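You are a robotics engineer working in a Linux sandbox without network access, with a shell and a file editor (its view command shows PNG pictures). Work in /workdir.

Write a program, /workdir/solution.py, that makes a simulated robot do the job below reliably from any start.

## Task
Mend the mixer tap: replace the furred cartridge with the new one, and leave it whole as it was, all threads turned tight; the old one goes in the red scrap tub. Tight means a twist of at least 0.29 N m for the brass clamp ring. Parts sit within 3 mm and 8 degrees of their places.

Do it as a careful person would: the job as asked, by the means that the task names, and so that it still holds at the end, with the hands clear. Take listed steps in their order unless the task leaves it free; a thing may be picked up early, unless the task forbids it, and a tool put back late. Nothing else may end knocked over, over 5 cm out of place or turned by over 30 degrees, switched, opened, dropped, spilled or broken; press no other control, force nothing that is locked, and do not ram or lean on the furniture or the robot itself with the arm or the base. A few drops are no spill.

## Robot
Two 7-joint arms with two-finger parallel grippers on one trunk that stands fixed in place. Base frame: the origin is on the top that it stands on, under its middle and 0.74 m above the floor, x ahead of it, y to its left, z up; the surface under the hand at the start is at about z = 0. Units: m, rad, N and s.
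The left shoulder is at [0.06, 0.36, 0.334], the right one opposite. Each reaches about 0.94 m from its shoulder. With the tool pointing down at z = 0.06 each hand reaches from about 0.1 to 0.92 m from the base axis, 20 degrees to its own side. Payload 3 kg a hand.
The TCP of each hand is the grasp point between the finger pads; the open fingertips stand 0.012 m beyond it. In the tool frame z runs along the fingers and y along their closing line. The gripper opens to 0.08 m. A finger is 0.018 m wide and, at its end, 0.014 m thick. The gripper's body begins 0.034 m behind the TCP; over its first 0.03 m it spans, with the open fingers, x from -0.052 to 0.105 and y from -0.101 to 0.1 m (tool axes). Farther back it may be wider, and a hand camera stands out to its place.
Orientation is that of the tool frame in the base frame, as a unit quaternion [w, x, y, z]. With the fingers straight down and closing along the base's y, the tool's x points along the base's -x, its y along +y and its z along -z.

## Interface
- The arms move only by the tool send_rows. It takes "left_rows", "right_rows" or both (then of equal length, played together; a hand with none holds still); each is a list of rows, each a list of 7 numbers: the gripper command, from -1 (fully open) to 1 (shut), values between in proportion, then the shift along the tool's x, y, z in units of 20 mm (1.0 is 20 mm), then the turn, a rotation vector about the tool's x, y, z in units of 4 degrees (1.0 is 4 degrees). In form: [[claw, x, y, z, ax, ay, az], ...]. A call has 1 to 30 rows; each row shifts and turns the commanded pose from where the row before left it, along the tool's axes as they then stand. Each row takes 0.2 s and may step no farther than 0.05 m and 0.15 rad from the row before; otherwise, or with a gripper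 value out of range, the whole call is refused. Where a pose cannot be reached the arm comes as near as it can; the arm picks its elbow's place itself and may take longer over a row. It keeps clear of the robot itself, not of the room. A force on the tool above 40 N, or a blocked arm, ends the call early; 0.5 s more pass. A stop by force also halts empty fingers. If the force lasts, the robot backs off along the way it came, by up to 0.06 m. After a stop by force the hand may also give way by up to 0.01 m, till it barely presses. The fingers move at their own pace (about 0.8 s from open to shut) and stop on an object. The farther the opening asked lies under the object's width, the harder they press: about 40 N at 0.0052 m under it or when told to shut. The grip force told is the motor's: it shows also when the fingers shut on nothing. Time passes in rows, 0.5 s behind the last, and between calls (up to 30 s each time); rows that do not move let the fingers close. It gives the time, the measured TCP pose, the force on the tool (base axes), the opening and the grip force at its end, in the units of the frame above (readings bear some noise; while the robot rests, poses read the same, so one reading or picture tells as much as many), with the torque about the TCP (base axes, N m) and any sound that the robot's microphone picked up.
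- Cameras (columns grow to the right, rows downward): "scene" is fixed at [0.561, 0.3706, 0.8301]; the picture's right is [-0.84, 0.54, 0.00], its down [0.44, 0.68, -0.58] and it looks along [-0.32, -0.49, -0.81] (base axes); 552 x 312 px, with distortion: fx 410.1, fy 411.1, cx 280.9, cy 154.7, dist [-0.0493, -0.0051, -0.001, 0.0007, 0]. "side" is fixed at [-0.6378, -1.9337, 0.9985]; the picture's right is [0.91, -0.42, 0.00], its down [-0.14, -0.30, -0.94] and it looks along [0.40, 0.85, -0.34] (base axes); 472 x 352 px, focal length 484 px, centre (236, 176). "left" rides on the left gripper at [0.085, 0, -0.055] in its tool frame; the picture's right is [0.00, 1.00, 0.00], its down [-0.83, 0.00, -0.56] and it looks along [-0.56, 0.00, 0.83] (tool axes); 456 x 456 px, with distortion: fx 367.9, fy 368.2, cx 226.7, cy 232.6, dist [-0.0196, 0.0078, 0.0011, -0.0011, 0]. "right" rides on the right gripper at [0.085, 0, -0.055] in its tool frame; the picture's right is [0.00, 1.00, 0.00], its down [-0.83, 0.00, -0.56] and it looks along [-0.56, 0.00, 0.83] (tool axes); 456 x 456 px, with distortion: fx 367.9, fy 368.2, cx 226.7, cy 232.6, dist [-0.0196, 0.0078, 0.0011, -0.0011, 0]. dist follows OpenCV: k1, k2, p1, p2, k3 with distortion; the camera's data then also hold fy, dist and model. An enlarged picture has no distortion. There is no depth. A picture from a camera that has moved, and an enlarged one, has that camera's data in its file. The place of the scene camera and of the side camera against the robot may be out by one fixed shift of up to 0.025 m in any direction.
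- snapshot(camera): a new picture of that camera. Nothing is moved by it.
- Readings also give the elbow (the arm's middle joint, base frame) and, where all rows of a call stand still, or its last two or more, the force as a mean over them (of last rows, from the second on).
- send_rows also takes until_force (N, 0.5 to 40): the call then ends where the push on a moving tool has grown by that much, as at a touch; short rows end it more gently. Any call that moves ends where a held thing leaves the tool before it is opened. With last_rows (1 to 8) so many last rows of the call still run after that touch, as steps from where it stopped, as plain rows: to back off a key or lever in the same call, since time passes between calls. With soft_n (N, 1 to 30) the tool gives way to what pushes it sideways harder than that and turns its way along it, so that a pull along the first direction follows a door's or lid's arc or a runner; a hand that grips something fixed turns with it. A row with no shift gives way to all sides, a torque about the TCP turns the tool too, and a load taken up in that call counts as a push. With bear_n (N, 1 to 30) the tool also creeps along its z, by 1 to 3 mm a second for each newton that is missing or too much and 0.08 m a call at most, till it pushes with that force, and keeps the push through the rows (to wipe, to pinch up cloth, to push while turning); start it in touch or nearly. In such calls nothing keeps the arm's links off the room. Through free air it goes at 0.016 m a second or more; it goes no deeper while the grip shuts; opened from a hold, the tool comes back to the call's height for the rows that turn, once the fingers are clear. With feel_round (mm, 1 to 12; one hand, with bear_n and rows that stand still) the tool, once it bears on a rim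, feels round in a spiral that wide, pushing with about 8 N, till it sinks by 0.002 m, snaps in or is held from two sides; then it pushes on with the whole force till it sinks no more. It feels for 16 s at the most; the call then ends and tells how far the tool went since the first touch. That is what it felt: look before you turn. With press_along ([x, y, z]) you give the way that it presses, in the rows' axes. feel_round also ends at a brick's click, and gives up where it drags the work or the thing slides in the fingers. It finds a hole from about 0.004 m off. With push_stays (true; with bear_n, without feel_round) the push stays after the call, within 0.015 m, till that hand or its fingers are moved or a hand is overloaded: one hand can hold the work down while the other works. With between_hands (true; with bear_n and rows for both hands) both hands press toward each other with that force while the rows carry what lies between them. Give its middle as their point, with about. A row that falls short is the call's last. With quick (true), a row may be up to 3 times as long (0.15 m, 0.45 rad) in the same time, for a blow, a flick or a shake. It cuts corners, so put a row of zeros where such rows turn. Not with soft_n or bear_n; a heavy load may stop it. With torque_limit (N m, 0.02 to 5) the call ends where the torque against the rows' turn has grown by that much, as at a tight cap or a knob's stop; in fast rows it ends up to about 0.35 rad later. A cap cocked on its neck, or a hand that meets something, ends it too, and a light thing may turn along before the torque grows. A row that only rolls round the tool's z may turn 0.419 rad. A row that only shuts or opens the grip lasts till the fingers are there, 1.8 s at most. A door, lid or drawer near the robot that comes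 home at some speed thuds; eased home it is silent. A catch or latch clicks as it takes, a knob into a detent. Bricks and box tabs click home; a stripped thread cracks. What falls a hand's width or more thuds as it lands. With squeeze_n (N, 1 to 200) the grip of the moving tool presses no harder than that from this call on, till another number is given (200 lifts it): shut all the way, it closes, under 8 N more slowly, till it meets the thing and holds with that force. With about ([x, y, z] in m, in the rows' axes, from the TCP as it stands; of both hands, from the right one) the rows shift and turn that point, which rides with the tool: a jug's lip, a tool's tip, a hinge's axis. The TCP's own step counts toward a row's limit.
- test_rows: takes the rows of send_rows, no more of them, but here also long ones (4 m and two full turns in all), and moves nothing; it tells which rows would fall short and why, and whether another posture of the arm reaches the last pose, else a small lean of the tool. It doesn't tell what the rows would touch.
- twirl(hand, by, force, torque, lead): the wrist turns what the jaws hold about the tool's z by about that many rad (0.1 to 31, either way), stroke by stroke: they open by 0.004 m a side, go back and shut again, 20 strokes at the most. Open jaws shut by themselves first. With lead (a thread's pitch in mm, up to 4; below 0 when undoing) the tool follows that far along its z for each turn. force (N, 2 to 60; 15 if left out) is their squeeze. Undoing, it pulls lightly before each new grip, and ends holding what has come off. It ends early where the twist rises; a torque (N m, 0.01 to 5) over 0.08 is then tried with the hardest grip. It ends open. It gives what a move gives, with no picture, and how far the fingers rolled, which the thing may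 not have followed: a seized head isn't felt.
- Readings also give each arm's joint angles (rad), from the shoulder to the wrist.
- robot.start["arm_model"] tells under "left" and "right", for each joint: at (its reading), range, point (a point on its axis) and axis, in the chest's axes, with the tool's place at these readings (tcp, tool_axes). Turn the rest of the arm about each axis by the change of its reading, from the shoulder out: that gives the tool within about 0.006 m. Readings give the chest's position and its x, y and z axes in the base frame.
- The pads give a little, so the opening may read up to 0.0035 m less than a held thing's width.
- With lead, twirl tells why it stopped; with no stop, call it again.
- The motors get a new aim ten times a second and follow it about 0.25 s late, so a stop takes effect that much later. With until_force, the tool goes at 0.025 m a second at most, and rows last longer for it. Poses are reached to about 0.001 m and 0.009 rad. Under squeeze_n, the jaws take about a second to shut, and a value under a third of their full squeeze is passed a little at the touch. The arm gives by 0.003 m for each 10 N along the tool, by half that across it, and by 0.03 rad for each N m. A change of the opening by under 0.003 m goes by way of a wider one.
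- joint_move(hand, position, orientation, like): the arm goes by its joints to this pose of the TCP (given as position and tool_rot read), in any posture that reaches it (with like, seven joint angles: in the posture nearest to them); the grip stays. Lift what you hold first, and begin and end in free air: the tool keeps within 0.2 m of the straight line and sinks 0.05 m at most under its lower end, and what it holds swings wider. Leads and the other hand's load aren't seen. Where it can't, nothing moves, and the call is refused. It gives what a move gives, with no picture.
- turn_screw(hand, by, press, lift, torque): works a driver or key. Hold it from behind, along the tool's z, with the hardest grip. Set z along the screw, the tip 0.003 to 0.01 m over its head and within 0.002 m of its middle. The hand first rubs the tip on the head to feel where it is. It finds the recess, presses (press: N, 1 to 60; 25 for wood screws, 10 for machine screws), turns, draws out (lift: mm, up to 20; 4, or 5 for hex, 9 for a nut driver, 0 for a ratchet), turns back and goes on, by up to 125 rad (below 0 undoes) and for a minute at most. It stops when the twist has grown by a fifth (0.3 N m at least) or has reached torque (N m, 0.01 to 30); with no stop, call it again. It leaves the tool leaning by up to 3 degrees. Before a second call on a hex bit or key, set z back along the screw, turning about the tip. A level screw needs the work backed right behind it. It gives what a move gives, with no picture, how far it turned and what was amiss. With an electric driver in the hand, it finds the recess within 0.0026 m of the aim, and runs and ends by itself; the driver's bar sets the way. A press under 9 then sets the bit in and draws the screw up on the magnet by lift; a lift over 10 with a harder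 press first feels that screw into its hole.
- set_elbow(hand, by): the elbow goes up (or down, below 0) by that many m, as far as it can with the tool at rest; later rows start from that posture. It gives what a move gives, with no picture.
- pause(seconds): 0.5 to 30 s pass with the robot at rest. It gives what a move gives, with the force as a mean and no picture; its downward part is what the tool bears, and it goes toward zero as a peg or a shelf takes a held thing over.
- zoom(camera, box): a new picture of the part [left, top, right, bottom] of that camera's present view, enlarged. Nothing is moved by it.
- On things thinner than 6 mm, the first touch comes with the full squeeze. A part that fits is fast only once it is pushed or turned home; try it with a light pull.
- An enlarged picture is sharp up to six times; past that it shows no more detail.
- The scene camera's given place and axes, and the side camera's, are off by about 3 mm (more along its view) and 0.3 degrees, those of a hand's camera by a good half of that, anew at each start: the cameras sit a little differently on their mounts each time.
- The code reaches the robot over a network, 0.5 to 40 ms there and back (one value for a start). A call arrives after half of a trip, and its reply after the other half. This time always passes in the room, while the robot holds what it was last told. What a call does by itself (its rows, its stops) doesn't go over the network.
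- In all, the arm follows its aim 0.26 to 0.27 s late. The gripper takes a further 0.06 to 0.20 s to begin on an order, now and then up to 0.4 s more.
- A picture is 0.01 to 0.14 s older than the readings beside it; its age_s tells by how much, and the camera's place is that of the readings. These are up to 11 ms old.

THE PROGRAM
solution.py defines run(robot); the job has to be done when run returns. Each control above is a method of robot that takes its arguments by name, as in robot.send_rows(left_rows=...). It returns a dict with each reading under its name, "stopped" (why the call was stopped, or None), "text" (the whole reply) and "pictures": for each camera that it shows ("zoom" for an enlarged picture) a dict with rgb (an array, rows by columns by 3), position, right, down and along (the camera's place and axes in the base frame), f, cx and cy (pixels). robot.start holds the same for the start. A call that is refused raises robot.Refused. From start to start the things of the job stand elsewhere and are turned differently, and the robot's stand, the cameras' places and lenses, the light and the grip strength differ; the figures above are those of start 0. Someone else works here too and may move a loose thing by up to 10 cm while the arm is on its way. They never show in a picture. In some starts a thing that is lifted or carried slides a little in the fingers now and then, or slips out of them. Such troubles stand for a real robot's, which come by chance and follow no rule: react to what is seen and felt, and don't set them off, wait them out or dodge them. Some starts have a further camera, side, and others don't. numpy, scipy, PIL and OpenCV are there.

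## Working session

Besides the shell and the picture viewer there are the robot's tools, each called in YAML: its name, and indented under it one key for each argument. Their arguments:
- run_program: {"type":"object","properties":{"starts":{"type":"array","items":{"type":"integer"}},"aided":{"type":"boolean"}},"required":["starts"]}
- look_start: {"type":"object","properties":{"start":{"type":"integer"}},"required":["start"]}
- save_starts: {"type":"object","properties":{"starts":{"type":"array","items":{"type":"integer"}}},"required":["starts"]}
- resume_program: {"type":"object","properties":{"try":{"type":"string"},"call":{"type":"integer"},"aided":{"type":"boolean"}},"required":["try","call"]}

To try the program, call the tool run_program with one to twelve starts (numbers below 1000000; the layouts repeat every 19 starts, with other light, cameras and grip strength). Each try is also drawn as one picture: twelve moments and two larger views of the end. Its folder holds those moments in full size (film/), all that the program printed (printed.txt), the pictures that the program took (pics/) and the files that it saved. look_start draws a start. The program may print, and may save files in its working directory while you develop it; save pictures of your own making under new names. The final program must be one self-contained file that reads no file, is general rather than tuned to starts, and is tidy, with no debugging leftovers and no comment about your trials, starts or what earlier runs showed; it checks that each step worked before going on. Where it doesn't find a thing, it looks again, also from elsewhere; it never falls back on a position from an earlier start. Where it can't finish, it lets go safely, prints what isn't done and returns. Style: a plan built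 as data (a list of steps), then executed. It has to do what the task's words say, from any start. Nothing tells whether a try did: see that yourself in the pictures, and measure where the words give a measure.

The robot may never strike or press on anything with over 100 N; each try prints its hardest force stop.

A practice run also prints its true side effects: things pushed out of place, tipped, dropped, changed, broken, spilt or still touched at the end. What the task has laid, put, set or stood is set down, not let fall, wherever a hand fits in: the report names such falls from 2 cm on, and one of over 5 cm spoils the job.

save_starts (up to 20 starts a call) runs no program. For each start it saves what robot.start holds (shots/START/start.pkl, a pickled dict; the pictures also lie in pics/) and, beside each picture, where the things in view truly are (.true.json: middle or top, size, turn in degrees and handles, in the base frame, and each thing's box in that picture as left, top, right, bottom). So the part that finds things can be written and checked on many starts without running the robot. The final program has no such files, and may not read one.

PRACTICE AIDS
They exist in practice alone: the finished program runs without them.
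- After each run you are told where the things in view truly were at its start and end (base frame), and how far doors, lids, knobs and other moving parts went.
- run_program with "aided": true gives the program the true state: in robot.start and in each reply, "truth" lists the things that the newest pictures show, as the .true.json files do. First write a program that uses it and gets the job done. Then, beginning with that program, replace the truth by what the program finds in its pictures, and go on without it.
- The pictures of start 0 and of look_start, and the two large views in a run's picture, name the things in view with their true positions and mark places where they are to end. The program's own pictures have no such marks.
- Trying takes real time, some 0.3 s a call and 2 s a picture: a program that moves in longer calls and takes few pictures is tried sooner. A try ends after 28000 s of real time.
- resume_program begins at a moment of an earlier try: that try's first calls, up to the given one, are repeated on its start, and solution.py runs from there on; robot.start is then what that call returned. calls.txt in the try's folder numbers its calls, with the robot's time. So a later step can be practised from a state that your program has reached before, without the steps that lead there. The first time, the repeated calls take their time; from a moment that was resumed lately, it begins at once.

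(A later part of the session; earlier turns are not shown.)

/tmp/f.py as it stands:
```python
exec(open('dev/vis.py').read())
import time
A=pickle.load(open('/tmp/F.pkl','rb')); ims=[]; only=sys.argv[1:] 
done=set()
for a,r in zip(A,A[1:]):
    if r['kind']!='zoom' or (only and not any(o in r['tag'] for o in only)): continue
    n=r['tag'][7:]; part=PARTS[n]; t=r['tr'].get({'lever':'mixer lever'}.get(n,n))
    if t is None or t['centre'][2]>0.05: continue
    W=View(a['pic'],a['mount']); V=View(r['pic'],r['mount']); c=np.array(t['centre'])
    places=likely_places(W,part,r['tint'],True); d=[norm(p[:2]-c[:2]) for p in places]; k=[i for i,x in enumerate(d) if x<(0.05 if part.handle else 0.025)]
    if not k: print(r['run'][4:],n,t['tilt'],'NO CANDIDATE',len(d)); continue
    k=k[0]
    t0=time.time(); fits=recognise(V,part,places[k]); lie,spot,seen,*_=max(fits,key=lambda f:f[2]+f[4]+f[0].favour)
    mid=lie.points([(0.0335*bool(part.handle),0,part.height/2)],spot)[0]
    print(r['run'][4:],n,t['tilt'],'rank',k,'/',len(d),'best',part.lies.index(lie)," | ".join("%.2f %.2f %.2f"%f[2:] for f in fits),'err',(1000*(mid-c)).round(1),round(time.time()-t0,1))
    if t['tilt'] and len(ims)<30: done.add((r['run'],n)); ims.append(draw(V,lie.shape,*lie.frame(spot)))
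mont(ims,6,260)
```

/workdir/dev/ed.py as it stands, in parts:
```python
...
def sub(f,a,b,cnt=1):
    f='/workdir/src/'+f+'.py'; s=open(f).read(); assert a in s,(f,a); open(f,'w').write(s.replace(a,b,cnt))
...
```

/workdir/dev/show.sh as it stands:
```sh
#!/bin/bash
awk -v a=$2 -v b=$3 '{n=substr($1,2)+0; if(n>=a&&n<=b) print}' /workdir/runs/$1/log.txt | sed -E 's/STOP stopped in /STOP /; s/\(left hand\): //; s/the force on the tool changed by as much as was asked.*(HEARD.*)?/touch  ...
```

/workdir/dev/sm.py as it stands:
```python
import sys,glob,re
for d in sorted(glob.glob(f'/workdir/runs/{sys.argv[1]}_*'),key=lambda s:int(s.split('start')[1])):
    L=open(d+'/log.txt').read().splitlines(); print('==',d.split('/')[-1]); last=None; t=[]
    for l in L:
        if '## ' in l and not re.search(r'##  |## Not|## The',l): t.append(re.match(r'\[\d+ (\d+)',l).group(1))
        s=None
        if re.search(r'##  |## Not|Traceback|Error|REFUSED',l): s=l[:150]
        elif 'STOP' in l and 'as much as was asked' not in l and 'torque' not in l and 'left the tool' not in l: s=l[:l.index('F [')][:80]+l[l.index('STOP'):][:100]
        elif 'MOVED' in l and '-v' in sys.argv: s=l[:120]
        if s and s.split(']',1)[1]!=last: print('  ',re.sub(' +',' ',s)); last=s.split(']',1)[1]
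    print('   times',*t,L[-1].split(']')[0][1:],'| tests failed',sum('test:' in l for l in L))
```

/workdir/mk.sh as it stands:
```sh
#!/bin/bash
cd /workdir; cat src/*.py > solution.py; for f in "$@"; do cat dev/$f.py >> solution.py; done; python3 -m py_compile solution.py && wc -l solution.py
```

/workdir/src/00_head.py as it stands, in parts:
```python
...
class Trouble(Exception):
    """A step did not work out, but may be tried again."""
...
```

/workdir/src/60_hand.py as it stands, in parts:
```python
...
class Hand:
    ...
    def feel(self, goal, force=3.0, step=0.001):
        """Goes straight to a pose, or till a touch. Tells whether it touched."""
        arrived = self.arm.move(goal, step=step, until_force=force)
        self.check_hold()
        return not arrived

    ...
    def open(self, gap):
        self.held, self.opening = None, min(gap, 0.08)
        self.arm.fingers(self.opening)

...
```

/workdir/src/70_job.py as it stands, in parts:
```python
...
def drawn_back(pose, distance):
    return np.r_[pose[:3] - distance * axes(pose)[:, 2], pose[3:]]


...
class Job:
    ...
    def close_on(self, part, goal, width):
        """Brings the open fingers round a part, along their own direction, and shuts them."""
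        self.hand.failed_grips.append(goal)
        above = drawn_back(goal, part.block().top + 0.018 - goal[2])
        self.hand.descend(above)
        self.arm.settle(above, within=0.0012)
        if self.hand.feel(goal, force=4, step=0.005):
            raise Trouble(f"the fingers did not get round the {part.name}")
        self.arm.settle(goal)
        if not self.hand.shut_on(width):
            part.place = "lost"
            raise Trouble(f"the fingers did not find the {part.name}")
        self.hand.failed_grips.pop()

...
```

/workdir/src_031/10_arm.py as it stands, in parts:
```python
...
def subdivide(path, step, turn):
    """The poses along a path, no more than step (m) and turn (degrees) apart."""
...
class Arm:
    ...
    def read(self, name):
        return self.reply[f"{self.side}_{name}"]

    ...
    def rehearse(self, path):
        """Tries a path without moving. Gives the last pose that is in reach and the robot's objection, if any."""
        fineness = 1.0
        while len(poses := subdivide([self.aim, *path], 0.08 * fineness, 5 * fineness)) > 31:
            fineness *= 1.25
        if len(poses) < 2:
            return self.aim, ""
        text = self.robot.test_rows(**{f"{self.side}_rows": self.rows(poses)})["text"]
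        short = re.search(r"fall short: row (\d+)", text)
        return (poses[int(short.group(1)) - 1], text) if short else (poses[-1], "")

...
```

View /tmp/m.png

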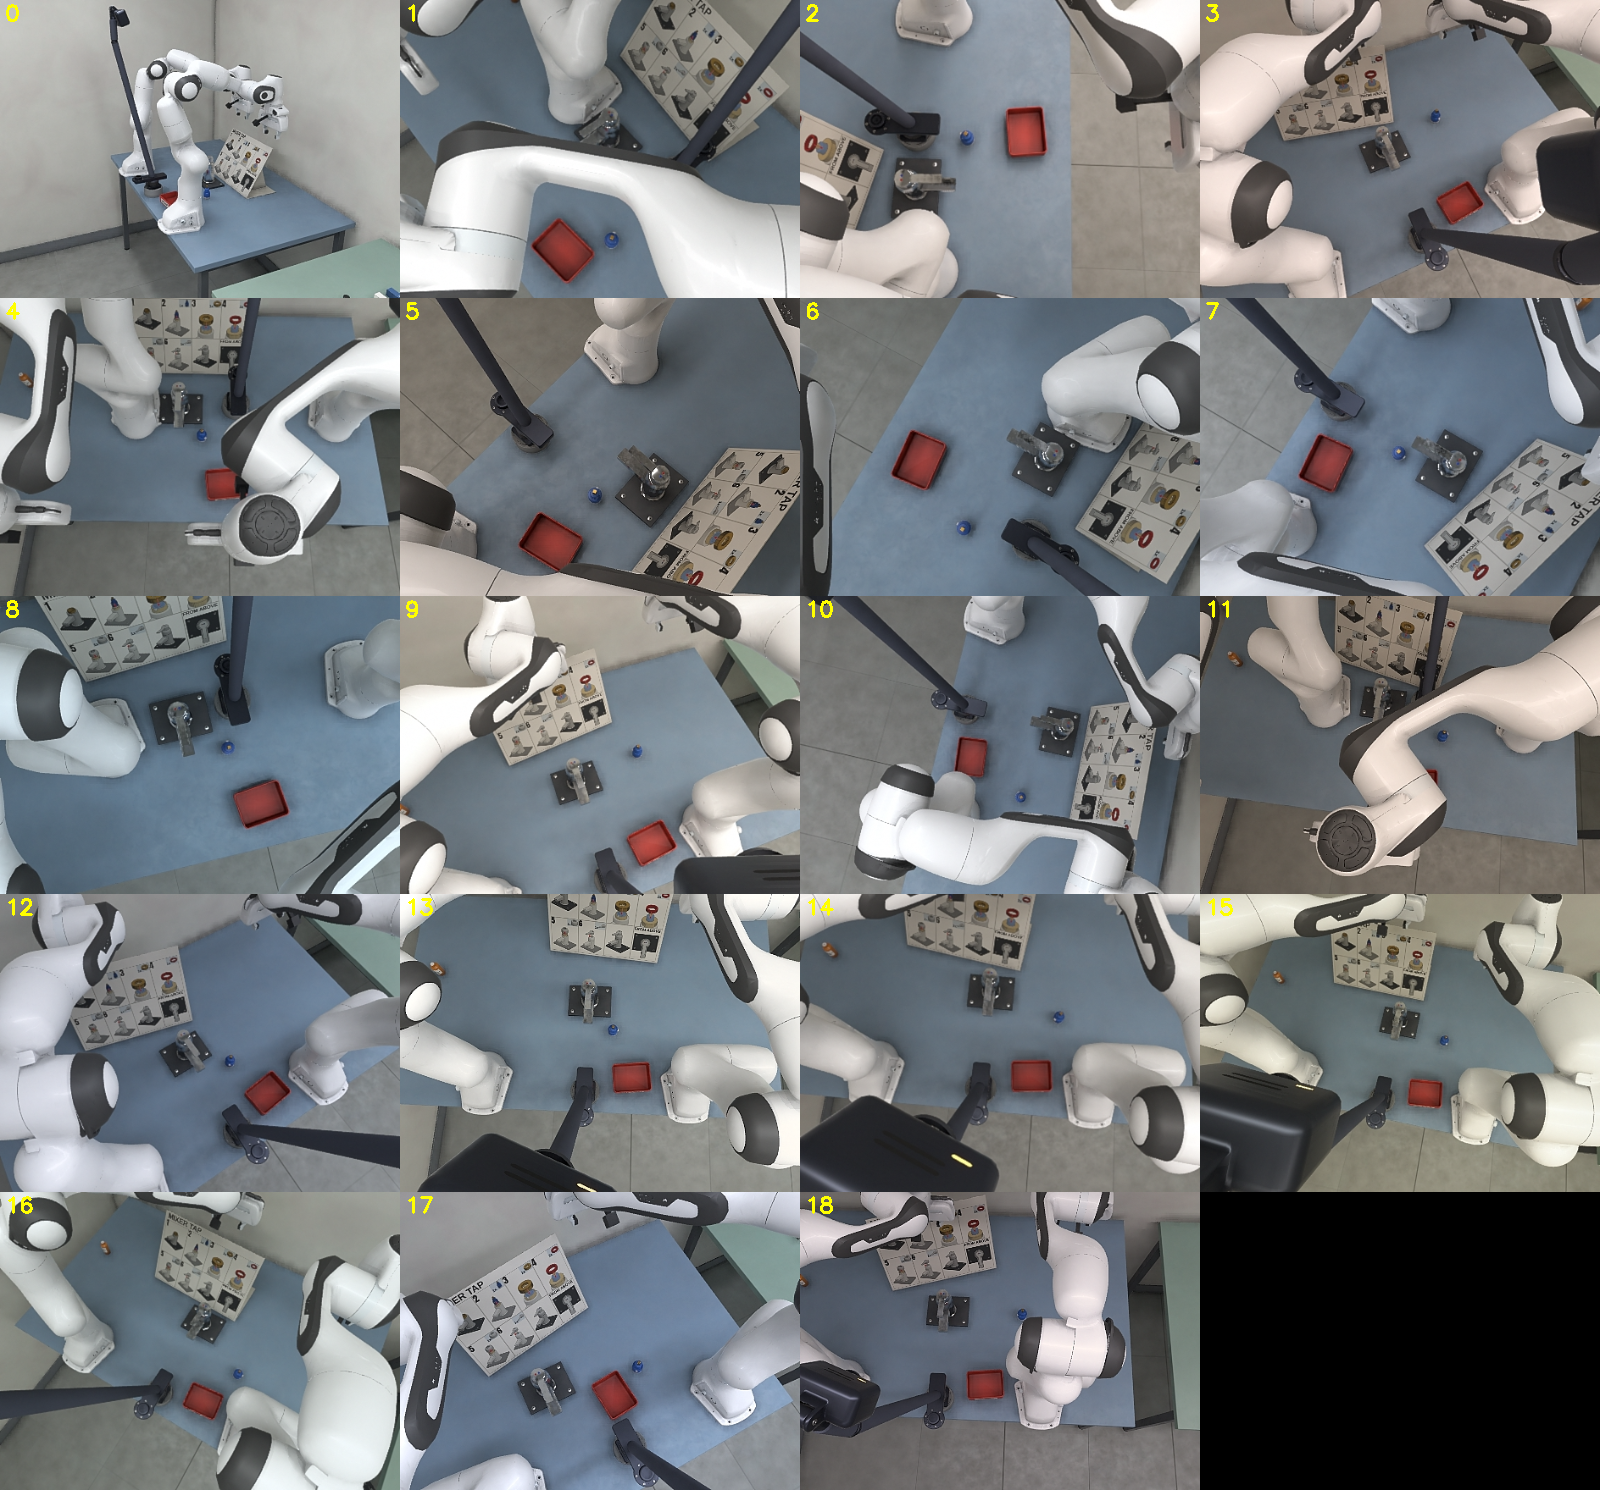

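```bash
cd /workdir && cat dev/ed.py && python3 - <<'E'
exec(open('dev/ed.py').read())
sub('10_arm','''        fineness = 1.0
        while len(poses := subdivide([self.aim, *path], 0.08 * fineness, 5 * fineness)) > 31:
            fineness *= 1.25
''','''        step = 0.025
        while len(poses := subdivide([self.aim, *path], step, max(5.0, 100 * step))) > 31:
            step *= 1.1
''')
sub('70_job','''        if self.hand.feel(goal, force=4, step=0.005):
            raise Trouble(f"the fingers did not get round''','''        if self.hand.feel(drawn_back(goal, 0.0015), force=4, step=0.005):
            raise Trouble(f"the fingers did not get round''')
E
grep -h "arm was blocked\|passed its limit" runs/02[29]*/log.txt | wc -l; ./mk.sh trace inj
```

```text
import re
def sub(f,a,b,cnt=1):
    f='/workdir/src/'+f+'.py'; s=open(f).read(); assert a in s,(f,a); open(f,'w').write(s.replace(a,b,cnt))
def subdef(f,name,new):
    f='/workdir/src/'+f+'.py'; s=open(f).read(); m=re.search(r'^( *)def '+name+r'\(',s,re.M); assert m,(f,name)
    i=m.start(); ind=m.group(1)
    m2=re.compile(r'\n\n+(?='+ind+r'(?:def |@|# ---|class )|\S)|\n*\Z').search(s,i)
    new=new.strip('\n')
    open(f,'w').write(s[:i]+new+s[m2.start():] if new else s[:i]+s[m2.end():])
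3
2047 solution.py
```

run_program:
  starts: [23,30,33,35,36,39,40,41,42,4]
  aided: true

```text
start 23: the program ran to its end; ended at 803 s after 773 calls; force stops 0; side effects: none; picture: runs/034_start23/film.png
truly, at the start (base frame, m): new cartridge middle [0.123, -0.122, 0.036], turned 133.0 degrees; chrome dome middle [0.01, -0.2, 0.12], turned 90.0 degrees; mixer lever middle [0.043, -0.2, 0.155], turned 90.0 degrees; red scrap tub top [0.295, -0.04, 0.004], turned -84.0 degrees; red scrap tub middle [0.295, -0.04, 0.02], turned 96.0 degrees
truly, at the end (base frame, m): new cartridge middle [0.012, -0.2, 0.117], turned 92.0 degrees; chrome dome middle [0.01, -0.2, 0.12], turned 179.0 degrees; mixer lever middle [0.043, -0.2, 0.155], turned 91.0 degrees; furred cartridge middle [0.297, -0.04, 0.04], turned 105.0 degrees; red scrap tub top [0.295, -0.04, 0.004], turned -84.0 degrees; leaflet middle [-0.238, -0.164, 0.133], turned 90.0 degrees; red scrap tub middle [0.295, -0.04, 0.02], turned 96.0 degrees
  the fingers did not get round the lever
  the fingers did not get round the lever
  the fingers did not get round the lever
  SLIP MADE red stop ring
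  the red stop ring has left the fingers
  SLIP MADE new cartridge
  the new cartridge has left the fingers
  the new cartridge has to be taken anew
  tightened to 0.40 N m
The tap is mended.

start 30: the program ran to its end; ended at 1414 s after 1339 calls; force stops 0; side effects: none; picture: runs/034_start30/film.png
truly, at the start (base frame, m): new cartridge middle [0.113, 0.078, 0.036], turned -152.0 degrees; chrome dome middle [0.01, -0.15, 0.12], turned 90.0 degrees; mixer lever middle [0.044, -0.15, 0.155], turned 90.0 degrees; red scrap tub top [0.295, 0.01, 0.004], turned -84.0 degrees; red scrap tub middle [0.295, 0.01, 0.02], turned 96.0 degrees
truly, at the end (base frame, m): new cartridge middle [0.113, 0.078, 0.036], turned -152.0 degrees; red stop ring middle [0.301, -0.239, 0.005], turned 107.0 degrees; brass clamp ring middle [0.2, -0.221, 0.008], turned 152.0 degrees; chrome dome middle [0.136, -0.051, 0.017], turned 78.0 degrees; mixer lever middle [0.274, 0.201, 0.017], turned -129.0 degrees; furred cartridge middle [0.336, 0.303, 0.016], turned -112.0 degrees; red scrap tub top [0.295, 0.01, 0.004], turned -84.0 degrees; red scrap tub middle [0.295, 0.01, 0.02], turned 96.0 degrees
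  SLIP MADE furred cartridge
  the furred cartridge has left the fingers
  no way to the furred cartridge
  the fingers did not find the furred cartridge
  the furred cartridge does not stand up
  the furred cartridge does not stand up
  the furred cartridge does not stand up
  the furred cartridge does not stand up
  the furred cartridge does not stand up
Not done: put the furred cartridge in the scrap tub; look at the new cartridge; fit the new cartridge; set the brass clamp ring on its thread; tighten the brass clamp ring; fit the red stop ring; fit the chrome dome; fit the lever; take the hand away

start 33: the program ran to its end; ended at 1606 s after 1328 calls; force stops 0; side effects: none; picture: runs/034_start33/film.png
truly, at the start (base frame, m): new cartridge middle [0.263, -0.238, 0.036], turned -141.0 degrees; chrome dome middle [0.34, 0.0, 0.12], turned -90.0 degrees; mixer lever middle [0.306, 0.0, 0.155], turned -90.0 degrees; red scrap tub top [0.055, -0.16, 0.004], turned 96.0 degrees; leaflet middle [0.556, 0.099, 0.133], turned -99.0 degrees
truly, at the end (base frame, m): brass clamp ring middle [0.46, 0.361, 0.008], turned -10.0 degrees; chrome dome middle [0.201, -0.08, 0.017], turned -120.0 degrees; mixer lever middle [0.355, 0.182, 0.017], turned -132.0 degrees; furred cartridge middle [0.443, 0.26, 0.019], turned -96.0 degrees; red scrap tub top [0.055, -0.16, 0.004], turned 96.0 degrees; leaflet middle [0.556, 0.099, 0.133], turned -99.0 degrees; little shampoo bottle middle [0.435, 0.58, 0.036], turned -100.0 degrees
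  SLIP MADE red stop ring
  the red stop ring has left the fingers
  SLIP MADE furred cartridge
  the furred cartridge has left the fingers
  the fingers did not find the furred cartridge
  the furred cartridge does not stand up
  the furred cartridge does not stay in one place
  the furred cartridge does not stand up
  the furred cartridge does not stay in one place
  the fingers did not find the furred cartridge
  the furred cartridge does not stay in one place
Not done: put the furred cartridge in the scrap tub; look at the new cartridge; fit the new cartridge; set the brass clamp ring on its thread; tighten the brass clamp ring; fit the red stop ring; fit the chrome dome; fit the lever; take the hand away

start 35: the program ran to its end; ended at 691 s after 591 calls; force stops 0; side effects: none; picture: runs/034_start35/film.png
truly, at the start (base frame, m): new cartridge middle [0.214, -0.228, 0.036], turned 3.0 degrees; chrome dome middle [0.34, 0.0, 0.12], turned -90.0 degrees; mixer lever middle [0.306, 0.0, 0.155], turned -90.0 degrees; red scrap tub top [0.055, -0.16, 0.004], turned 96.0 degrees; leaflet middle [0.52, 0.096, 0.133], turned -92.0 degrees
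truly, at the end (base frame, m): new cartridge middle [0.339, 0.0, 0.117], turned -90.0 degrees; chrome dome middle [0.34, 0.0, 0.12], turned -101.0 degrees; mixer lever middle [0.307, 0.0, 0.155], turned -89.0 degrees; furred cartridge middle [0.056, -0.161, 0.04], turned -125.0 degrees; red scrap tub top [0.055, -0.16, 0.004], turned 96.0 degrees; leaflet middle [0.52, 0.096, 0.133], turned -92.0 degrees; red scrap tub middle [0.055, -0.16, 0.02], turned -84.0 degrees
  SLIP MADE new cartridge
  the new cartridge has left the fingers
  tightened to 0.43 N m
  SLIP MADE chrome dome
  the chrome dome has left the fingers
The tap is mended.

start 36: the program ran to its end; ended at 695 s after 512 calls; force stops 0; side effects: pressed on wall work south with the arm or base; picture: runs/034_start36/film.png
truly, at the start (base frame, m): new cartridge middle [0.209, -0.147, 0.036], turned -133.0 degrees; chrome dome middle [0.29, 0.15, 0.12], turned -90.0 degrees; mixer lever middle [0.256, 0.15, 0.155], turned -90.0 degrees; red scrap tub top [0.162, -0.035, 0.004], turned -176.0 degrees; leaflet middle [0.547, 0.119, 0.133], turned -79.0 degrees
truly, at the end (base frame, m): new cartridge middle [0.288, 0.15, 0.117], turned -89.0 degrees; red stop ring middle [0.343, -0.008, 0.039], turned -103.0 degrees; brass clamp ring middle [0.29, 0.15, 0.113], turned -71.0 degrees; chrome dome middle [0.359, 0.0, 0.017], turned -108.0 degrees; mixer lever middle [0.298, -0.092, 0.012], turned -169.0 degrees; red scrap tub top [0.162, -0.035, 0.004], turned -176.0 degrees; leaflet middle [0.617, 0.086, 0.133], turned -79.0 degrees; little body lotion bottle middle [0.31, -1.07, 0.036], turned -90.0 degrees; white dental kit middle [0.39, -1.07, 0.013], turned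 -90.0 degrees; blue dental kit middle [0.45, -1.07, 0.013], turned -90.0 degrees; little conditioner bottle middle [0.31, -1.14, 0.036], turned -90.0 degrees; little bath gel bottle middle [0.22, -1.14, 0.036], turned -90.0 degrees
  SLIP MADE lever
  the lever has left the fingers
  SLIP MADE red stop ring
  the red stop ring has left the fingers
  tightened to 0.41 N m
  the hand met something on its way down
  no way to the red stop ring
  no way to the red stop ring
  no way to the red stop ring
  no way to the red stop ring
  no way to the red stop ring
  no way to the red stop ring
  no way to the red stop ring
Not done: fit the red stop ring; fit the chrome dome; fit the lever; take the hand away

start 39: the program ran to its end; ended at 1288 s after 5549 calls; force stops 0; side effects: mixer furred was dropped, not set down; picture: runs/034_start39/film.png
truly, at the start (base frame, m): new cartridge middle [0.236, 0.018, 0.036], turned -62.0 degrees; chrome dome middle [0.06, -0.2, 0.12], turned 90.0 degrees; mixer lever middle [0.094, -0.2, 0.155], turned 90.0 degrees; red scrap tub top [0.345, -0.04, 0.004], turned -84.0 degrees; red scrap tub middle [0.345, -0.04, 0.02], turned 96.0 degrees
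truly, at the end (base frame, m): new cartridge middle [0.236, 0.018, 0.036], turned -62.0 degrees; red stop ring middle [0.141, -0.059, 0.005], turned 91.0 degrees; brass clamp ring middle [0.36, 0.12, 0.008], turned 120.0 degrees; chrome dome middle [0.24, -0.16, 0.017], turned 59.0 degrees; mixer lever middle [0.349, -0.216, 0.017], turned 61.0 degrees; furred cartridge middle [0.063, -0.047, 0.017], turned -172.0 degrees; red scrap tub top [0.345, -0.04, 0.004], turned -84.0 degrees; leaflet middle [-0.224, -0.171, 0.133], turned 84.0 degrees; red scrap tub middle [0.345, -0.04, 0.02], turned 96.0 degrees
  SLIP MADE furred cartridge
  the furred cartridge has left the fingers
  the furred cartridge does not stay in one place
  the furred cartridge does not stay in one place
  the furred cartridge does not stay in one place
  the furred cartridge does not stay in one place
  the furred cartridge does not stay in one place
  the furred cartridge does not stay in one place
  the furred cartridge does not stay in one place
Not done: put the furred cartridge in the scrap tub; look at the new cartridge; fit the new cartridge; set the brass clamp ring on its thread; tighten the brass clamp ring; fit the red stop ring; fit the chrome dome; fit the lever; take the hand away

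start 40: the program ran to its end; ended at 779 s after 624 calls; force stops 0; side effects: none; picture: runs/034_start40/film.png
truly, at the start (base frame, m): new cartridge middle [0.136, -0.012, 0.036], turned -124.0 degrees; chrome dome middle [0.01, -0.15, 0.12], turned 90.0 degrees; mixer lever middle [0.044, -0.15, 0.155], turned 90.0 degrees; red scrap tub top [0.295, 0.01, 0.004], turned -84.0 degrees; red scrap tub middle [0.295, 0.01, 0.02], turned 96.0 degrees
truly, at the end (base frame, m): new cartridge middle [0.011, -0.15, 0.117], turned 90.0 degrees; chrome dome middle [0.01, -0.15, 0.12], turned 73.0 degrees; mixer lever middle [0.043, -0.15, 0.155], turned 89.0 degrees; furred cartridge middle [0.295, 0.01, 0.04], turned 156.0 degrees; red scrap tub top [0.295, 0.01, 0.004], turned -84.0 degrees; leaflet middle [-0.231, -0.23, 0.133], turned 76.0 degrees; red scrap tub middle [0.295, 0.01, 0.02], turned 96.0 degrees
  SLIP MADE chrome dome
  the chrome dome has left the fingers
  SLIP MADE furred cartridge
  the furred cartridge has left the fingers
  tightened to 0.39 N m
  the lever has left the fingers
The tap is mended.

start 41: the program ran to its end; ended at 767 s after 656 calls; force stops 0; side effects: none; picture: runs/034_start41/film.png
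truly, at the start (base frame, m): new cartridge middle [0.389, -0.231, 0.036], turned -69.0 degrees; chrome dome middle [0.34, 0.0, 0.12], turned -90.0 degrees; mixer lever middle [0.306, 0.0, 0.155], turned -90.0 degrees; red scrap tub top [0.055, -0.16, 0.004], turned 96.0 degrees; leaflet middle [0.579, 0.107, 0.133], turned -102.0 degrees
truly, at the end (base frame, m): new cartridge middle [0.338, 0.0, 0.117], turned -90.0 degrees; chrome dome middle [0.34, 0.0, 0.12], turned -98.0 degrees; mixer lever middle [0.307, 0.0, 0.155], turned -89.0 degrees; red scrap tub top [0.055, -0.16, 0.004], turned 96.0 degrees; leaflet middle [0.579, 0.107, 0.133], turned -102.0 degrees; red scrap tub middle [0.055, -0.16, 0.02], turned -84.0 degrees
  tightened to 0.40 N m
  no way to the chrome dome
The tap is mended.

start 42: the program ran to its end; ended at 1712 s after 1346 calls; force stops 0; side effects: none; picture: runs/034_start42/film.png
truly, at the start (base frame, m): new cartridge middle [0.123, -0.122, 0.036], turned 133.0 degrees; chrome dome middle [0.01, -0.2, 0.12], turned 90.0 degrees; mixer lever middle [0.044, -0.2, 0.155], turned 90.0 degrees; red scrap tub top [0.295, -0.04, 0.004], turned -84.0 degrees
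truly, at the end (base frame, m): new cartridge middle [0.219, 0.137, 0.018], turned 166.0 degrees; red stop ring middle [0.322, 0.198, 0.005], turned 143.0 degrees; brass clamp ring middle [0.301, 0.099, 0.008], turned 120.0 degrees; chrome dome middle [0.161, 0.04, 0.017], turned 102.0 degrees; mixer lever middle [0.263, -0.256, 0.012], turned 174.0 degrees; furred cartridge middle [0.297, -0.041, 0.04], turned 95.0 degrees; red scrap tub top [0.295, -0.04, 0.004], turned -84.0 degrees; red scrap tub middle [0.295, -0.04, 0.02], turned 96.0 degrees
  SLIP MADE lever
  the lever has left the fingers
  SLIP MADE new cartridge
  the new cartridge has left the fingers
  the new cartridge does not stand up
  the new cartridge does not stand up
  the new cartridge does not stand up
  the new cartridge does not stand up
  the new cartridge does not stand up
  the new cartridge does not stand up
  the new cartridge does not stand up
Not done: fit the new cartridge; set the brass clamp ring on its thread; tighten the brass clamp ring; fit the red stop ring; fit the chrome dome; fit the lever; take the hand away

start 4: the program ran to its end; ended at 746 s after 722 calls; force stops 1, the hardest at 40 N; side effects: mixer ring is still touched; picture: runs/034_start4/film.png
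truly, at the start (base frame, m): new cartridge middle [0.123, -0.122, 0.036], turned 133.0 degrees; chrome dome middle [0.01, -0.2, 0.12], turned 90.0 degrees; mixer lever middle [0.044, -0.2, 0.155], turned 90.0 degrees; red scrap tub top [0.295, -0.04, 0.004], turned -84.0 degrees; red scrap tub middle [0.295, -0.04, 0.02], turned 96.0 degrees
truly, at the end (base frame, m): new cartridge middle [0.012, -0.201, 0.117], turned 90.0 degrees; red stop ring middle [0.088, -0.088, 0.005], turned 103.0 degrees; brass clamp ring middle [0.01, -0.2, 0.113], turned 112.0 degrees; chrome dome middle [0.299, -0.239, 0.017], turned 103.0 degrees; mixer lever middle [0.272, -0.126, 0.017], turned 59.0 degrees; furred cartridge middle [0.305, -0.035, 0.04], turned 96.0 degrees; red scrap tub top [0.305, -0.033, 0.004], turned -79.0 degrees; leaflet middle [-0.238, -0.164, 0.133], turned 90.0 degrees; red scrap tub middle [0.305, -0.033, 0.02], turned 101.0 degrees
  stopped in row 22 (left hand): the force on the tool passed its limit at 40 N (the readings are from after the stop); the commanded pose is now the measured one
  SLIP MADE lever
  the lever has left the fingers
  SLIP MADE red stop ring
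  the red stop ring has left the fingers
  the new cartridge has to be taken anew
CRASH TypeError('slice indices must be integers or None or have an __index__ method')
```

```bash
cd /workdir; tail -40 runs/034_start4/log.txt | cut -c1-220; dev/show.sh 034_start4 30 40 250
```

```text
[698 728s]      send 1  [ 0.0101 -0.1998  0.1217] [-71.9  -0.2  -0. ] F [0.27, -0.24, 3.48] T 0.17 gap 0.0477     
[699 729s]      send 1  [ 0.0101 -0.1998  0.1217] [-71.9  -0.2  -0. ] F [0.15, -0.08, 3.5] T 0.07 gap 0.0477     
[700 730s]      send 1  [ 0.0101 -0.1998  0.1217] [-71.9  -0.2  -0. ] F [-0.11, 0.0, 3.56] T 0.05 gap 0.0477     
[701 730s]      send 1  [ 0.0101 -0.1998  0.1217] [-72.   -0.2  -0. ] F [0.08, -0.07, 3.6] T 0.15 gap 0.0477     
[702 731s]      send 1  [ 0.0101 -0.1998  0.1217] [-72.8  -0.2  -0. ] F [-0.7, 0.2, 3.2] T 0.65 gap 0.0476     
[703 732s]      send 1  [ 0.0101 -0.1998  0.1217] [-73.   -0.3   0. ] F [-0.07, -0.17, 3.92] T 0.48 gap 0.0476     
[704 732s]      send 1  [ 0.0101 -0.1998  0.1217] [-73.2  -0.2  -0.1] F [-0.05, 0.17, 3.79] T 0.6 gap 0.0476     
[705 733s]      send 1  [ 0.0101 -0.1997  0.1217] [-73.3  -0.2  -0.1] F [-0.3, 0.27, 3.91] T 0.35 gap 0.0477     
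[706 734s]      send 1  [ 0.0101 -0.1997  0.1217] [-73.4  -0.2  -0.1] F [0.24, 0.3, 3.75] T 0.18 gap 0.0477     
[707 735s]      send 1  [ 0.0101 -0.1997  0.1217] [-73.5  -0.2  -0.1] F [-0.32, 0.75, 3.26] T 0.24 gap 0.0477     
[708 735s]      send 1  [ 0.0101 -0.1997  0.1217] [-73.5  -0.2  -0.1] F [0.42, 0.61, 3.33] T 0.03 gap 0.0477     
[709 736s]      send 1  [ 0.0101 -0.1997  0.1217] [-73.5  -0.2  -0.1] F [-0.17, 1.14, 3.27] T 0.06 gap 0.0477     
[710 737s]      send 1  [ 0.0101 -0.1997  0.1217] [-73.5  -0.2  -0.1] F [-0.21, 1.03, 3.59] T 0.07 gap 0.0477     
[711 738s]      send 1  [ 0.0101 -0.1997  0.1217] [-73.5  -0.2  -0. ] F [-0.16, 1.01, 3.44] T 0.01 gap 0.0477     
[712 738s]      send 1  [ 0.0101 -0.1998  0.1217] [-74.   -0.2  -0. ] F [-1.1, 2.0, 3.3] T 0.61 gap 0.0477     
[713 739s]      send 1  [ 0.0101 -0.1998  0.1217] [-74.5  -0.2  -0.1] F [-0.49, -0.05, 3.45] T 0.6 gap 0.0482     
[714 740s]      send 1  [ 0.0101 -0.1998  0.1217] [-74.7  -0.2  -0.1] F [-0.46, 0.44, 3.39] T 0.36 gap 0.0482     
[715 740s]      send 1  [ 0.0101 -0.1998  0.1217] [-74.8  -0.2  -0.1] F [-0.2, 0.82, 3.14] T 0.57 gap 0.0482     
[716 741s]      send 1  [ 0.0101 -0.1998  0.1217] [-74.9  -0.2  -0.1] F [-0.01, 0.69, 3.52] T 0.43 gap 0.0482     
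[717 742s]      send 1  [ 0.0101 -0.1997  0.1217] [-75.   -0.2  -0.1] F [-0.01, 0.53, 3.23] T 0.55 gap 0.0482     
[718 743s]      send 1  [ 0.0101 -0.1997  0.1217] [-75.   -0.2  -0.1] F [0.28, 0.67, 3.33] T 0.33 gap 0.0482     
[719 743s]      send 1  [ 0.0101 -0.1997  0.1217] [-75.   -0.2  -0.1] F [0.04, 0.54, 3.36] T 0.11 gap 0.0482     
[720 744s]      send 1  [ 0.0101 -0.1997  0.1217] [-75.   -0.2  -0.1] F [0.1, 0.78, 3.33] T 0.27 gap 0.0482     
[721 745s]      send 1  [ 0.0101 -0.1997  0.1217] [-75.   -0.2  -0.1] F [0.06, 0.31, 3.48] T -0.04 gap 0.0482     
[722 746s]      send 1  [ 0.0101 -0.1997  0.1217] [-75.   -0.2  -0.1] F [0.16, 0.64, 3.82] T 0.13 gap 0.0482     
[722 746s] Traceback (most recent call last):
  File "solution.py", line 2031, in run
    try: _run(_Robot(robot))
         ~~~~^^^^^^^^^^^^^^^
  File "solution.py", line 1950, in run
    if not carry_out(job, action, part):
           ~~~~~~~~~^^^^^^^^^^^^^^^^^^^
  File "solution.py", line 1939, in carry_out
    action(job, job.parts[part]) if part else action(job)
    ~~~~~~^^^^^^^^^^^^^^^^^^^^^^
  File "solution.py", line 1864, in tighten
    goals = goals[twist > 0.2:] or goals
            ~~~~~^^^^^^^^^^^^^^
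TypeError: slice indices must be integers or None or have an __index__ method

[30 23s] test: fall short: row 24, 25, 26, 27, 30 (row 24: the arm would meet the other arm; short by 0.027 m and 0.017 rad; no clear posture rea
[32 26s] send 6 [ 0.0523 -0.1515 0.2995] [-129.9 7.6 0.2] F [0.3, 0.8, 0.1] T -0.02 gap 0.0799 q[ 0.1 0.5 1.7 2.1 -0.6 1.3 -0.2] 
[33 26s] send 2 [ 0.0523 -0.1516 0.2994] [-129.8 8. 0.1] F [-0.11, -0.45, 0.12] T 0.01 gap 0.0799 
[36 26s] test: fall short: row 8, 9, 10, 11, 12, 13, 14 (row 8: the arm would meet the other arm; short by 0.005 m and 0.087 rad; another posture
[38 31s] send 24 [ 0.1172 -0.1536 0.2705] [165.4 5.3 -0.4] F [0.3, -0.2, 0.4] T 0.01 gap 0.0799 STOP row 22 the force on the tool passed its limit at 40 N (the readings are from after the stop); the commanded pose is now the measured one q[-0. 0.9 1.
[38 31s] ## stopped in row 22 the force on the tool passed its limit at 40 N (the readings are from after the stop); the commanded pose is now the measured one
[39 32s] send 1 fingers [ 0.1174 -0.1535 0.2705] [165.4 5.3 -0.4] F [-0.03, -0.13, -0.07] T 0.02 gap 0.0799 
[40 32s] test: fall short: row 1, 2, 3, 4, 5, 6, 7, 8, 9, 10, 11, 12, 13, 14, 15, 16, 17, 18, 19, 20, 21, 22, 23, 24, 25, 26 (row 1: the arm woul
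```

```bash
cd /workdir && python3 dev/sm.py 034 | cut -c1-170 | head -120
```

```text
== 034_start4
   [38 31s] send 24 [ 0.1172 -0.1536 0.2705] [165.4 5.3 -0.4] STOP stopped in row 22 (left hand): the force on the tool passed its limit at 40 N (the readings are
   [38 31s] ## stopped in row 22 (left hand): the force on the tool passed its limit at 40 N (the readings are from after the stop); the commanded pose
   [135 108s] ## SLIP MADE lever
   [136 109s] ## the lever has left the fingers
   [189 178s] ## SLIP MADE red stop ring
   [190 179s] ## the red stop ring has left the fingers
   [364 396s] ## the new cartridge has to be taken anew
   [722 746s] Traceback (most recent call last):Traceback (most recent call last):
  File "/workdir/dev/sm.py", line 10, in <module>
    if s and s.split(']',1)[1]!=last: print('  ',re.sub(' +',' ',s)); last=s.split(']',1)[1]
             ~~~~~~~~~~~~~~^^^
IndexError: list index out of range
```

```bash
cd /workdir && sed -i "s/if s and s.split(\']\',1)\[1\]!=last: print('  ',re.sub(' +',' ',s)); last=s.split(\']\',1)\[1\]/if s and s.split(']',1)[-1]!=last: print('  ',re.sub(' +',' ',s)); last=s.split(']',1)[-1]/" dev/sm.py; dev/show.sh 034_start4 590 700 200 | grep -v test: | sed -E 's/\[ 0\.01[0-9 .-]*\] \[/[/' | awk '{print}' | cut -c1-150 | tail -112
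```

```text
[590 648s] send 1 [ 0.0096 -0.1999 0.1208] [-39. -0.2 0.1] F [0.6, -0.38, 0.59] T 0.06 gap 0.0477 
[591 649s] send 1 [ 0.0096 -0.1999 0.1208] [-39. -0.2 0.1] F [0.36, -0.39, 0.72] T 0.07 gap 0.0477 
[592 649s] send 1 [ 0.0095 -0.1999 0.1208] [-39. -0.2 0.1] F [0.74, -0.31, 0.42] T 0.42 gap 0.0477 
[593 650s] send 1 [ 0.0095 -0.1999 0.1208] [-39. -0.2 0.1] F [0.14, -0.51, 0.75] T 0.03 gap 0.0477 
[594 651s] send 1 [ 0.0095 -0.1999 0.1208] [-39. -0.2 0.1] F [0.35, -0.24, 0.92] T 0.41 gap 0.0477 
[595 652s] send 1 [ 0.0095 -0.1999 0.1208] [-39. -0.2 0.1] F [0.51, -0.1, 0.79] T 0.32 gap 0.0477 
[596 652s] send 1 [ 0.0096 -0.1999 0.1208] [-40. -0.3 -0. ] F [0.3, 0.2, -0.1] T 0.57 gap 0.0482 
[597 653s] send 1 [ 0.0096 -0.1999 0.1208] [-40.3 -0.3 -0. ] F [0.05, -0.53, 0.53] T 0.49 gap 0.0482 
[598 654s] send 1 [ 0.0096 -0.1999 0.1207] [-40.6 -0.3 -0. ] F [0.21, -0.5, 0.76] T 0.16 gap 0.0482 
[599 654s] send 1 [ 0.0096 -0.1999 0.1207] [-40.7 -0.3 -0. ] F [0.23, -0.26, 0.6] T 0.1 gap 0.0482 
[600 655s] send 1 [ 0.0096 -0.2 0.1207] [-40.7 -0.3 -0. ] F [0.29, -0.63, 0.82] T 0.44 gap 0.0482 
[601 656s] send 1 [ 0.0096 -0.1999 0.1207] [-40.7 -0.3 -0. ] F [0.28, -0.62, 0.58] T 0.17 gap 0.0482 
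[602 657s] send 1 [ 0.0096 -0.1999 0.1207] [-40.7 -0.3 -0. ] F [0.51, -0.65, 0.88] T 0.12 gap 0.0482 
[603 657s] send 1 [ 0.0096 -0.2 0.1207] [-41.4 -0.3 -0. ] F [-1.6, -1.7, 0.4] T 0.5 gap 0.0481 
[604 658s] send 1 [ 0.0099 -0.1999 0.1207] [-41.9 -0.3 -0. ] F [0.27, -0.2, 0.6] T 0.63 gap 0.0481 
[605 659s] send 1 [ 0.0099 -0.1999 0.1207] [-41.9 -0.3 -0. ] F [-0.09, -0.39, 0.43] T 0.26 gap 0.0481 
[606 660s] send 1 [ 0.0099 -0.1999 0.1207] [-42.1 -0.3 -0. ] F [0.22, -0.34, 0.92] T 0.23 gap 0.0481 
[607 660s] send 1 [ 0.0099 -0.1999 0.1207] [-42.1 -0.3 -0. ] F [0.27, -0.42, 0.96] T 0.13 gap 0.0481 
[608 661s] send 1 [ 0.0099 -0.1999 0.1207] [-42.1 -0.3 -0. ] F [0.55, -0.61, 0.82] T 0.24 gap 0.0481 
[609 662s] send 1 [ 0.0099 -0.1999 0.1207] [-42.1 -0.3 -0. ] F [0.06, -0.46, 0.17] T 0.03 gap 0.0481 
[610 662s] send 1 [ 0.0099 -0.1999 0.1207] [-42.2 -0.3 -0. ] F [0.57, 0.02, 1.04] T 0.34 gap 0.0481 
[611 663s] send 1 [ 0.0099 -0.1999 0.1206] [-42.2 -0.3 -0. ] F [0.15, -0.02, 0.62] T 0.0 gap 0.0481 
[612 665s] send 1 [ 0.0099 -0.1999 0.1208] [-43.3 -0.1 0. ] F [0.2, -1.6, -0.9] T 0.31 gap 0.0483 
[613 666s] send 1 [ 0.0099 -0.1999 0.121 ] [-43.5 -0.1 0. ] F [-0.38, -1.32, -0.73] T 0.23 gap 0.0483 
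[614 666s] send 1 [ 0.0099 -0.1999 0.1211] [-43.5 -0.1 0. ] F [-0.48, -1.04, -1.04] T 0.18 gap 0.0483 
[615 667s] send 1 [ 0.0096 -0.1997 0.1212] [-43.6 -0.1 0. ] F [-0.6, -0.53, -0.69] T 0.1 gap 0.0483 
[616 668s] send 1 [ 0.0096 -0.1997 0.1214] [-43.6 -0.1 0. ] F [-0.33, -0.32, -0.29] T 0.08 gap 0.0483 
[617 668s] send 1 [ 0.0097 -0.1997 0.1215] [-44.4 -0.1 0. ] F [-0.6, -0.8, 0.2] T 0.59 gap 0.0484 
[618 669s] send 1 [ 0.0096 -0.1998 0.1216] [-44.7 -0.1 0.1] F [-0.64, 0.03, -0.43] T 0.35 gap 0.0484 
[619 670s] send 1 [ 0.0096 -0.1997 0.1217] [-44.9 -0.1 0. ] F [-0.09, -0.1, 0.05] T 0.31 gap 0.0483 
[620 671s] send 1 [ 0.0096 -0.1997 0.1217] [-44.9 -0.1 0. ] F [0.12, -0.43, 0.19] T 0.3 gap 0.0483 
[621 671s] send 1 [ 0.0099 -0.1997 0.1217] [-45. -0.1 0. ] F [0.07, -0.36, -0.12] T 0.29 gap 0.0483 
[622 672s] send 1 [ 0.0099 -0.1997 0.1219] [-45. -0.1 0. ] F [0.08, -0.13, 0.01] T 0.27 gap 0.0483 
[623 674s] send 1 [-45.2 -0.3 -0. ] F [0.24, 0.79, 1.09] T -0.09 gap 0.0483 
[624 674s] send 1 [-45.8 -0.3 -0. ] F [-0.9, -0.7, 0.7] T 0.39 gap 0.0484 
[625 675s] send 1 [-46.3 -0.3 -0. ] F [0.06, 0.87, 3.06] T 0.15 gap 0.0484 
[626 676s] send 1 [-46.5 -0.2 -0.1] F [0.15, 0.99, 3.11] T 0.32 gap 0.0484 
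[627 676s] send 1 [-46.7 -0.2 -0.1] F [0.32, 0.84, 3.15] T 0.24 gap 0.0484 
[628 677s] send 1 [-46.7 -0.2 -0.1] F [0.24, 0.84, 3.34] T 0.05 gap 0.0484 
[629 678s] send 1 [-47.6 -0.3 -0. ] F [-0.5, -1.9, 0.6] T 0.44 gap 0.0482 
[630 679s] send 1 [-48.2 -0.3 -0. ] F [-0.35, -0.69, 1.07] T 0.32 gap 0.0482 
[631 679s] send 1 [-48.2 -0.3 -0. ] F [0.41, -0.08, 0.8] T 0.04 gap 0.0482 
[632 680s] send 1 [-48.3 -0.3 -0. ] F [0.18, -0.02, 0.73] T 0.32 gap 0.0482 
[633 681s] send 1 [-48.4 -0.3 -0. ] F [0.25, -0.23, 0.69] T 0.23 gap 0.0482 
[634 682s] send 1 [-49.2 -0.2 -0.1] F [0.7, 1.2, 0.9] T 0.4 gap 0.0482 
[635 682s] send 1 [-49.5 -0.3 -0. ] F [-0.28, -0.4, 0.8] T 0.05 gap 0.0482 
[636 683s] send 1 [-49.7 -0.3 -0. ] F [-0.08, -0.39, 1.15] T 0.17 gap 0.0482 
[637 684s] send 1 [-49.8 -0.3 -0. ] F [-0.03, -0.45, 0.8] T 0.1 gap 0.0482 
[638 684s] send 1 [-49.8 -0.3 -0. ] F [0.51, -0.4, 0.86] T -0.12 gap 0.0482 
[639 685s] send 1 [-50.7 -0.3 -0. ] F [1.8, -0.2, 2.1] T 0.37 gap 0.0482 
[640 686s] send 1 [ 0.0099 -0.1997 0.1218] [-51.1 -0.3 -0. ] F [1.76, -1.78, 0.71] T 0.26 gap 0.0482 
[641 687s] send 1 [ 0.0099 -0.1997 0.1218] [-51.2 -0.3 -0. ] F [1.92, -1.98, 0.98] T -0.02 gap 0.0482 
[642 687s] send 1 [ 0.0099 -0.1997 0.1218] [-51.3 -0.3 -0. ] F [2.01, -1.62, 0.95] T 0.13 gap 0.0482 
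[643 688s] send 1 [ 0.0099 -0.1996 0.1218] [-51.3 -0.3 -0. ] F [1.76, -1.55, 0.67] T -0.1 gap 0.0482 
[644 689s] send 1 [ 0.0097 -0.1994 0.1218] [-52.3 -0.3 -0. ] F [-0.7, -0.2, -0.3] T 0.31 gap 0.0485 
[645 690s] send 1 [ 0.0098 -0.1995 0.1218] [-53.9 -0.3 0. ] F [-0.6, 1.3, -0.2] T 0.22 gap 0.0485 
[646 690s] send 1 [ 0.0099 -0.1996 0.1218] [-55.3 -0.3 0. ] F [-0.5, -0.6, -0.7] T 0.23 gap 0.0484 
[647 691s] send 1 [ 0.0099 -0.1996 0.1218] [-56.8 -0.2 -0. ] F [-0.4, 1.3, 1.1] T 0.26 gap 0.048 
[648 692s] send 1 [-58.4 -0.3 0. ] F [-0.4, 0.7, 1.2] T 0.2 gap 0.0478 
[649 692s] send 1 [-60.3 -0.3 0. ] F [0.4, 0.6, 1.6] T 0.08 gap 0.0477 
[650 693s] send 1 [-62. -0.2 -0. ] F [0.1, 1.6, 1.4] T 0.09 gap 0.0471 
[651 694s] send 1 [-63.3 -0.2 -0. ] F [1.6, 2.8, 0.3] T 0.07 gap 0.0471 
[652 695s] send 1 [-64.2 -0.3 0. ] F [0.2, 2.7, 2.7] T 0.32 gap 0.0471 
[653 695s] send 1 [-65.3 -0.3 0. ] F [-0.1, 1.1, 2.5] T 0.52 gap 0.0471 
[654 696s] send 1 [-65.6 -0.2 -0. ] F [-0.13, 0.53, 2.9] T 0.26 gap 0.0471 
[655 697s] send 1 [-65.8 -0.2 -0. ] F [0.25, 0.61, 3.02] T -0.08 gap 0.0471 
[656 698s] send 1 [-65.9 -0.2 -0. ] F [0.12, 0.15, 3.18] T 0.52 gap 0.0471 
[657 698s] send 1 [-65.9 -0.2 -0.1] F [0.15, 0.66, 3.56] T -0.01 gap 0.0471 
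[658 699s] send 1 [-66.6 -0.2 -0. ] F [-0.8, 1.2, 3.4] T 0.8 gap 0.0472 
[659 700s] send 1 [-66.9 -0.2 -0. ] F [-0.8, 1.32, 3.82] T 0.6 gap 0.0472 
[660 700s] send 1 [-67.2 -0.1 0.1] F [-0.99, 1.67, 3.4] T 0.18 gap 0.0472 
[661 701s] send 1 [-67.2 -0.1 -0.1] F [-0.84, 1.94, 3.61] T 0.26 gap 0.0472 
[662 702s] send 1 [-67.3 -0.2 -0. ] F [-0.8, 2.19, 2.98] T 0.31 gap 0.0472 
[663 703s] send 1 [-67.3 -0.2 -0. ] F [-0.9, 1.97, 3.66] T 0.19 gap 0.0472 
[664 703s] send 1 [-67.4 -0.2 -0. ] F [-1.0, 1.95, 3.44] T 0.27 gap 0.0472 
[665 704s] send 1 [-67.4 -0.2 -0. ] F [-0.69, 2.5, 3.6] T 0.55 gap 0.0472 
[666 705s] send 1 [-67.4 -0.2 -0.1] F [-0.79, 2.17, 3.74] T 0.43 gap 0.0472 
[667 706s] send 1 [-67.4 -0.2 -0.1] F [-0.56, 2.39, 3.18] T 0.5 gap 0.0472 
[668 706s] send 1 [-67.4 -0.2 -0. ] F [-0.54, 1.92, 3.35] T 0.17 gap 0.0472 
[669 707s] send 1 [-68. -0.2 -0.1] F [-1.4, 2.8, 3.2] T 0.83 gap 0.0472 
[670 708s] send 1 [-68.4 -0.1 0.1] F [-1.33, 1.98, 3.62] T 0.86 gap 0.0473 
[671 708s] send 1 [-68.6 -0.2 -0. ] F [-0.83, 1.76, 3.74] T 0.23 gap 0.0473 
[672 709s] send 1 [-68.7 -0.2 -0. ] F [-1.34, 2.17, 3.45] T 0.39 gap 0.0473 
[673 710s] send 1 [-68.8 -0.2 -0. ] F [-0.57, 1.61, 3.41] T 0.18 gap 0.0473 
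[674 711s] send 1 [-68.8 -0.2 -0. ] F [-0.79, 1.77, 3.57] T 0.3 gap 0.0473 
[675 711s] send 1 [-68.9 -0.2 -0. ] F [-0.8, 1.65, 3.48] T 0.2 gap 0.0473 
[676 712s] send 1 [-68.9 -0.2 -0. ] F [-0.52, 1.57, 3.41] T 0.36 gap 0.0473 
[677 713s] send 1 [-68.9 -0.2 -0. ] F [-0.56, 1.33, 3.36] T 0.65 gap 0.0473 
[678 714s] send 1 [-68.9 -0.2 -0. ] F [-0.83, 1.43, 3.29] T 0.5 gap 0.0473 
[679 714s] send 1 [-68.9 -0.2 -0. ] F [-0.51, 1.55, 3.53] T 0.11 gap 0.0473 
[680 715s] send 1 [-69.6 -0.2 -0. ] F [-1.8, -0.2, 1.0] T 0.69 gap 0.0474 
[681 716s] send 1 [-70. -0.3 0. ] F [-0.42, -0.33, 0.71] T 0.43 gap 0.0477 
[682 716s] send 1 [-70.2 -0.2 -0.1] F [-0.03, 0.51, 0.57] T 0.14 gap 0.0477 
[683 717s] send 1 [-70.3 -0.2 -0. ] F [-0.23, 0.16, 0.51] T 0.56 gap 0.0477 
[684 718s] send 1 [-70.3 -0.2 -0. ] F [-0.11, 0.22, 0.63] T 0.37 gap 0.0477 
[685 719s] send 1 [-70.4 -0.2 -0. ] F [-0.2, 0.23, 0.41] T 0.35 gap 0.0477 
[686 719s] send 1 [-70.4 -0.2 -0. ] F [-0.4, 0.36, 0.65] T 0.54 gap 0.0477 
[687 720s] send 1 [-70.4 -0.2 -0. ] F [-0.36, 0.54, 0.43] T 0.1 gap 0.0477 
[688 721s] send 1 [-70.4 -0.2 -0. ] F [-0.34, 0.52, 0.61] T 0.5 gap 0.0477 
[689 722s] send 1 [-70.4 -0.2 -0. ] F [-0.29, -0.04, 0.33] T 0.09 gap 0.0477 
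[690 722s] send 1 [-70.4 -0.2 -0. ] F [-0.64, 0.22, 0.75] T 0.28 gap 0.0477 
[691 723s] send 1 [-71. -0.2 -0. ] F [0.4, 1.2, 2.6] T 0.57 gap 0.0477 
[692 724s] send 1 [-71.4 -0.2 -0. ] F [-0.23, 0.09, 3.31] T 0.37 gap 0.0477 
[693 724s] send 1 [-71.7 -0.2 -0. ] F [-0.1, -0.08, 2.88] T 0.65 gap 0.0477 
[694 725s] send 1 [-71.8 -0.2 -0.1] F [0.26, 0.05, 3.48] T 0.17 gap 0.0477 
[695 726s] send 1 [-71.8 -0.2 -0.1] F [0.1, -0.38, 3.43] T 0.28 gap 0.0477 
[696 727s] send 1 [-71.9 -0.2 -0.1] F [0.26, -0.31, 3.09] T 0.5 gap 0.0477 
[697 727s] send 1 [-71.9 -0.2 -0.1] F [0.16, -0.13, 3.39] T 0.5 gap 0.0477 
[698 728s] send 1 [-71.9 -0.2 -0. ] F [0.27, -0.24, 3.48] T 0.17 gap 0.0477 
[699 729s] send 1 [-71.9 -0.2 -0. ] F [0.15, -0.08, 3.5] T 0.07 gap 0.0477 
[700 730s] send 1 [-71.9 -0.2 -0. ] F [-0.11, 0.0, 3.56] T 0.05 gap 0.0477 
```

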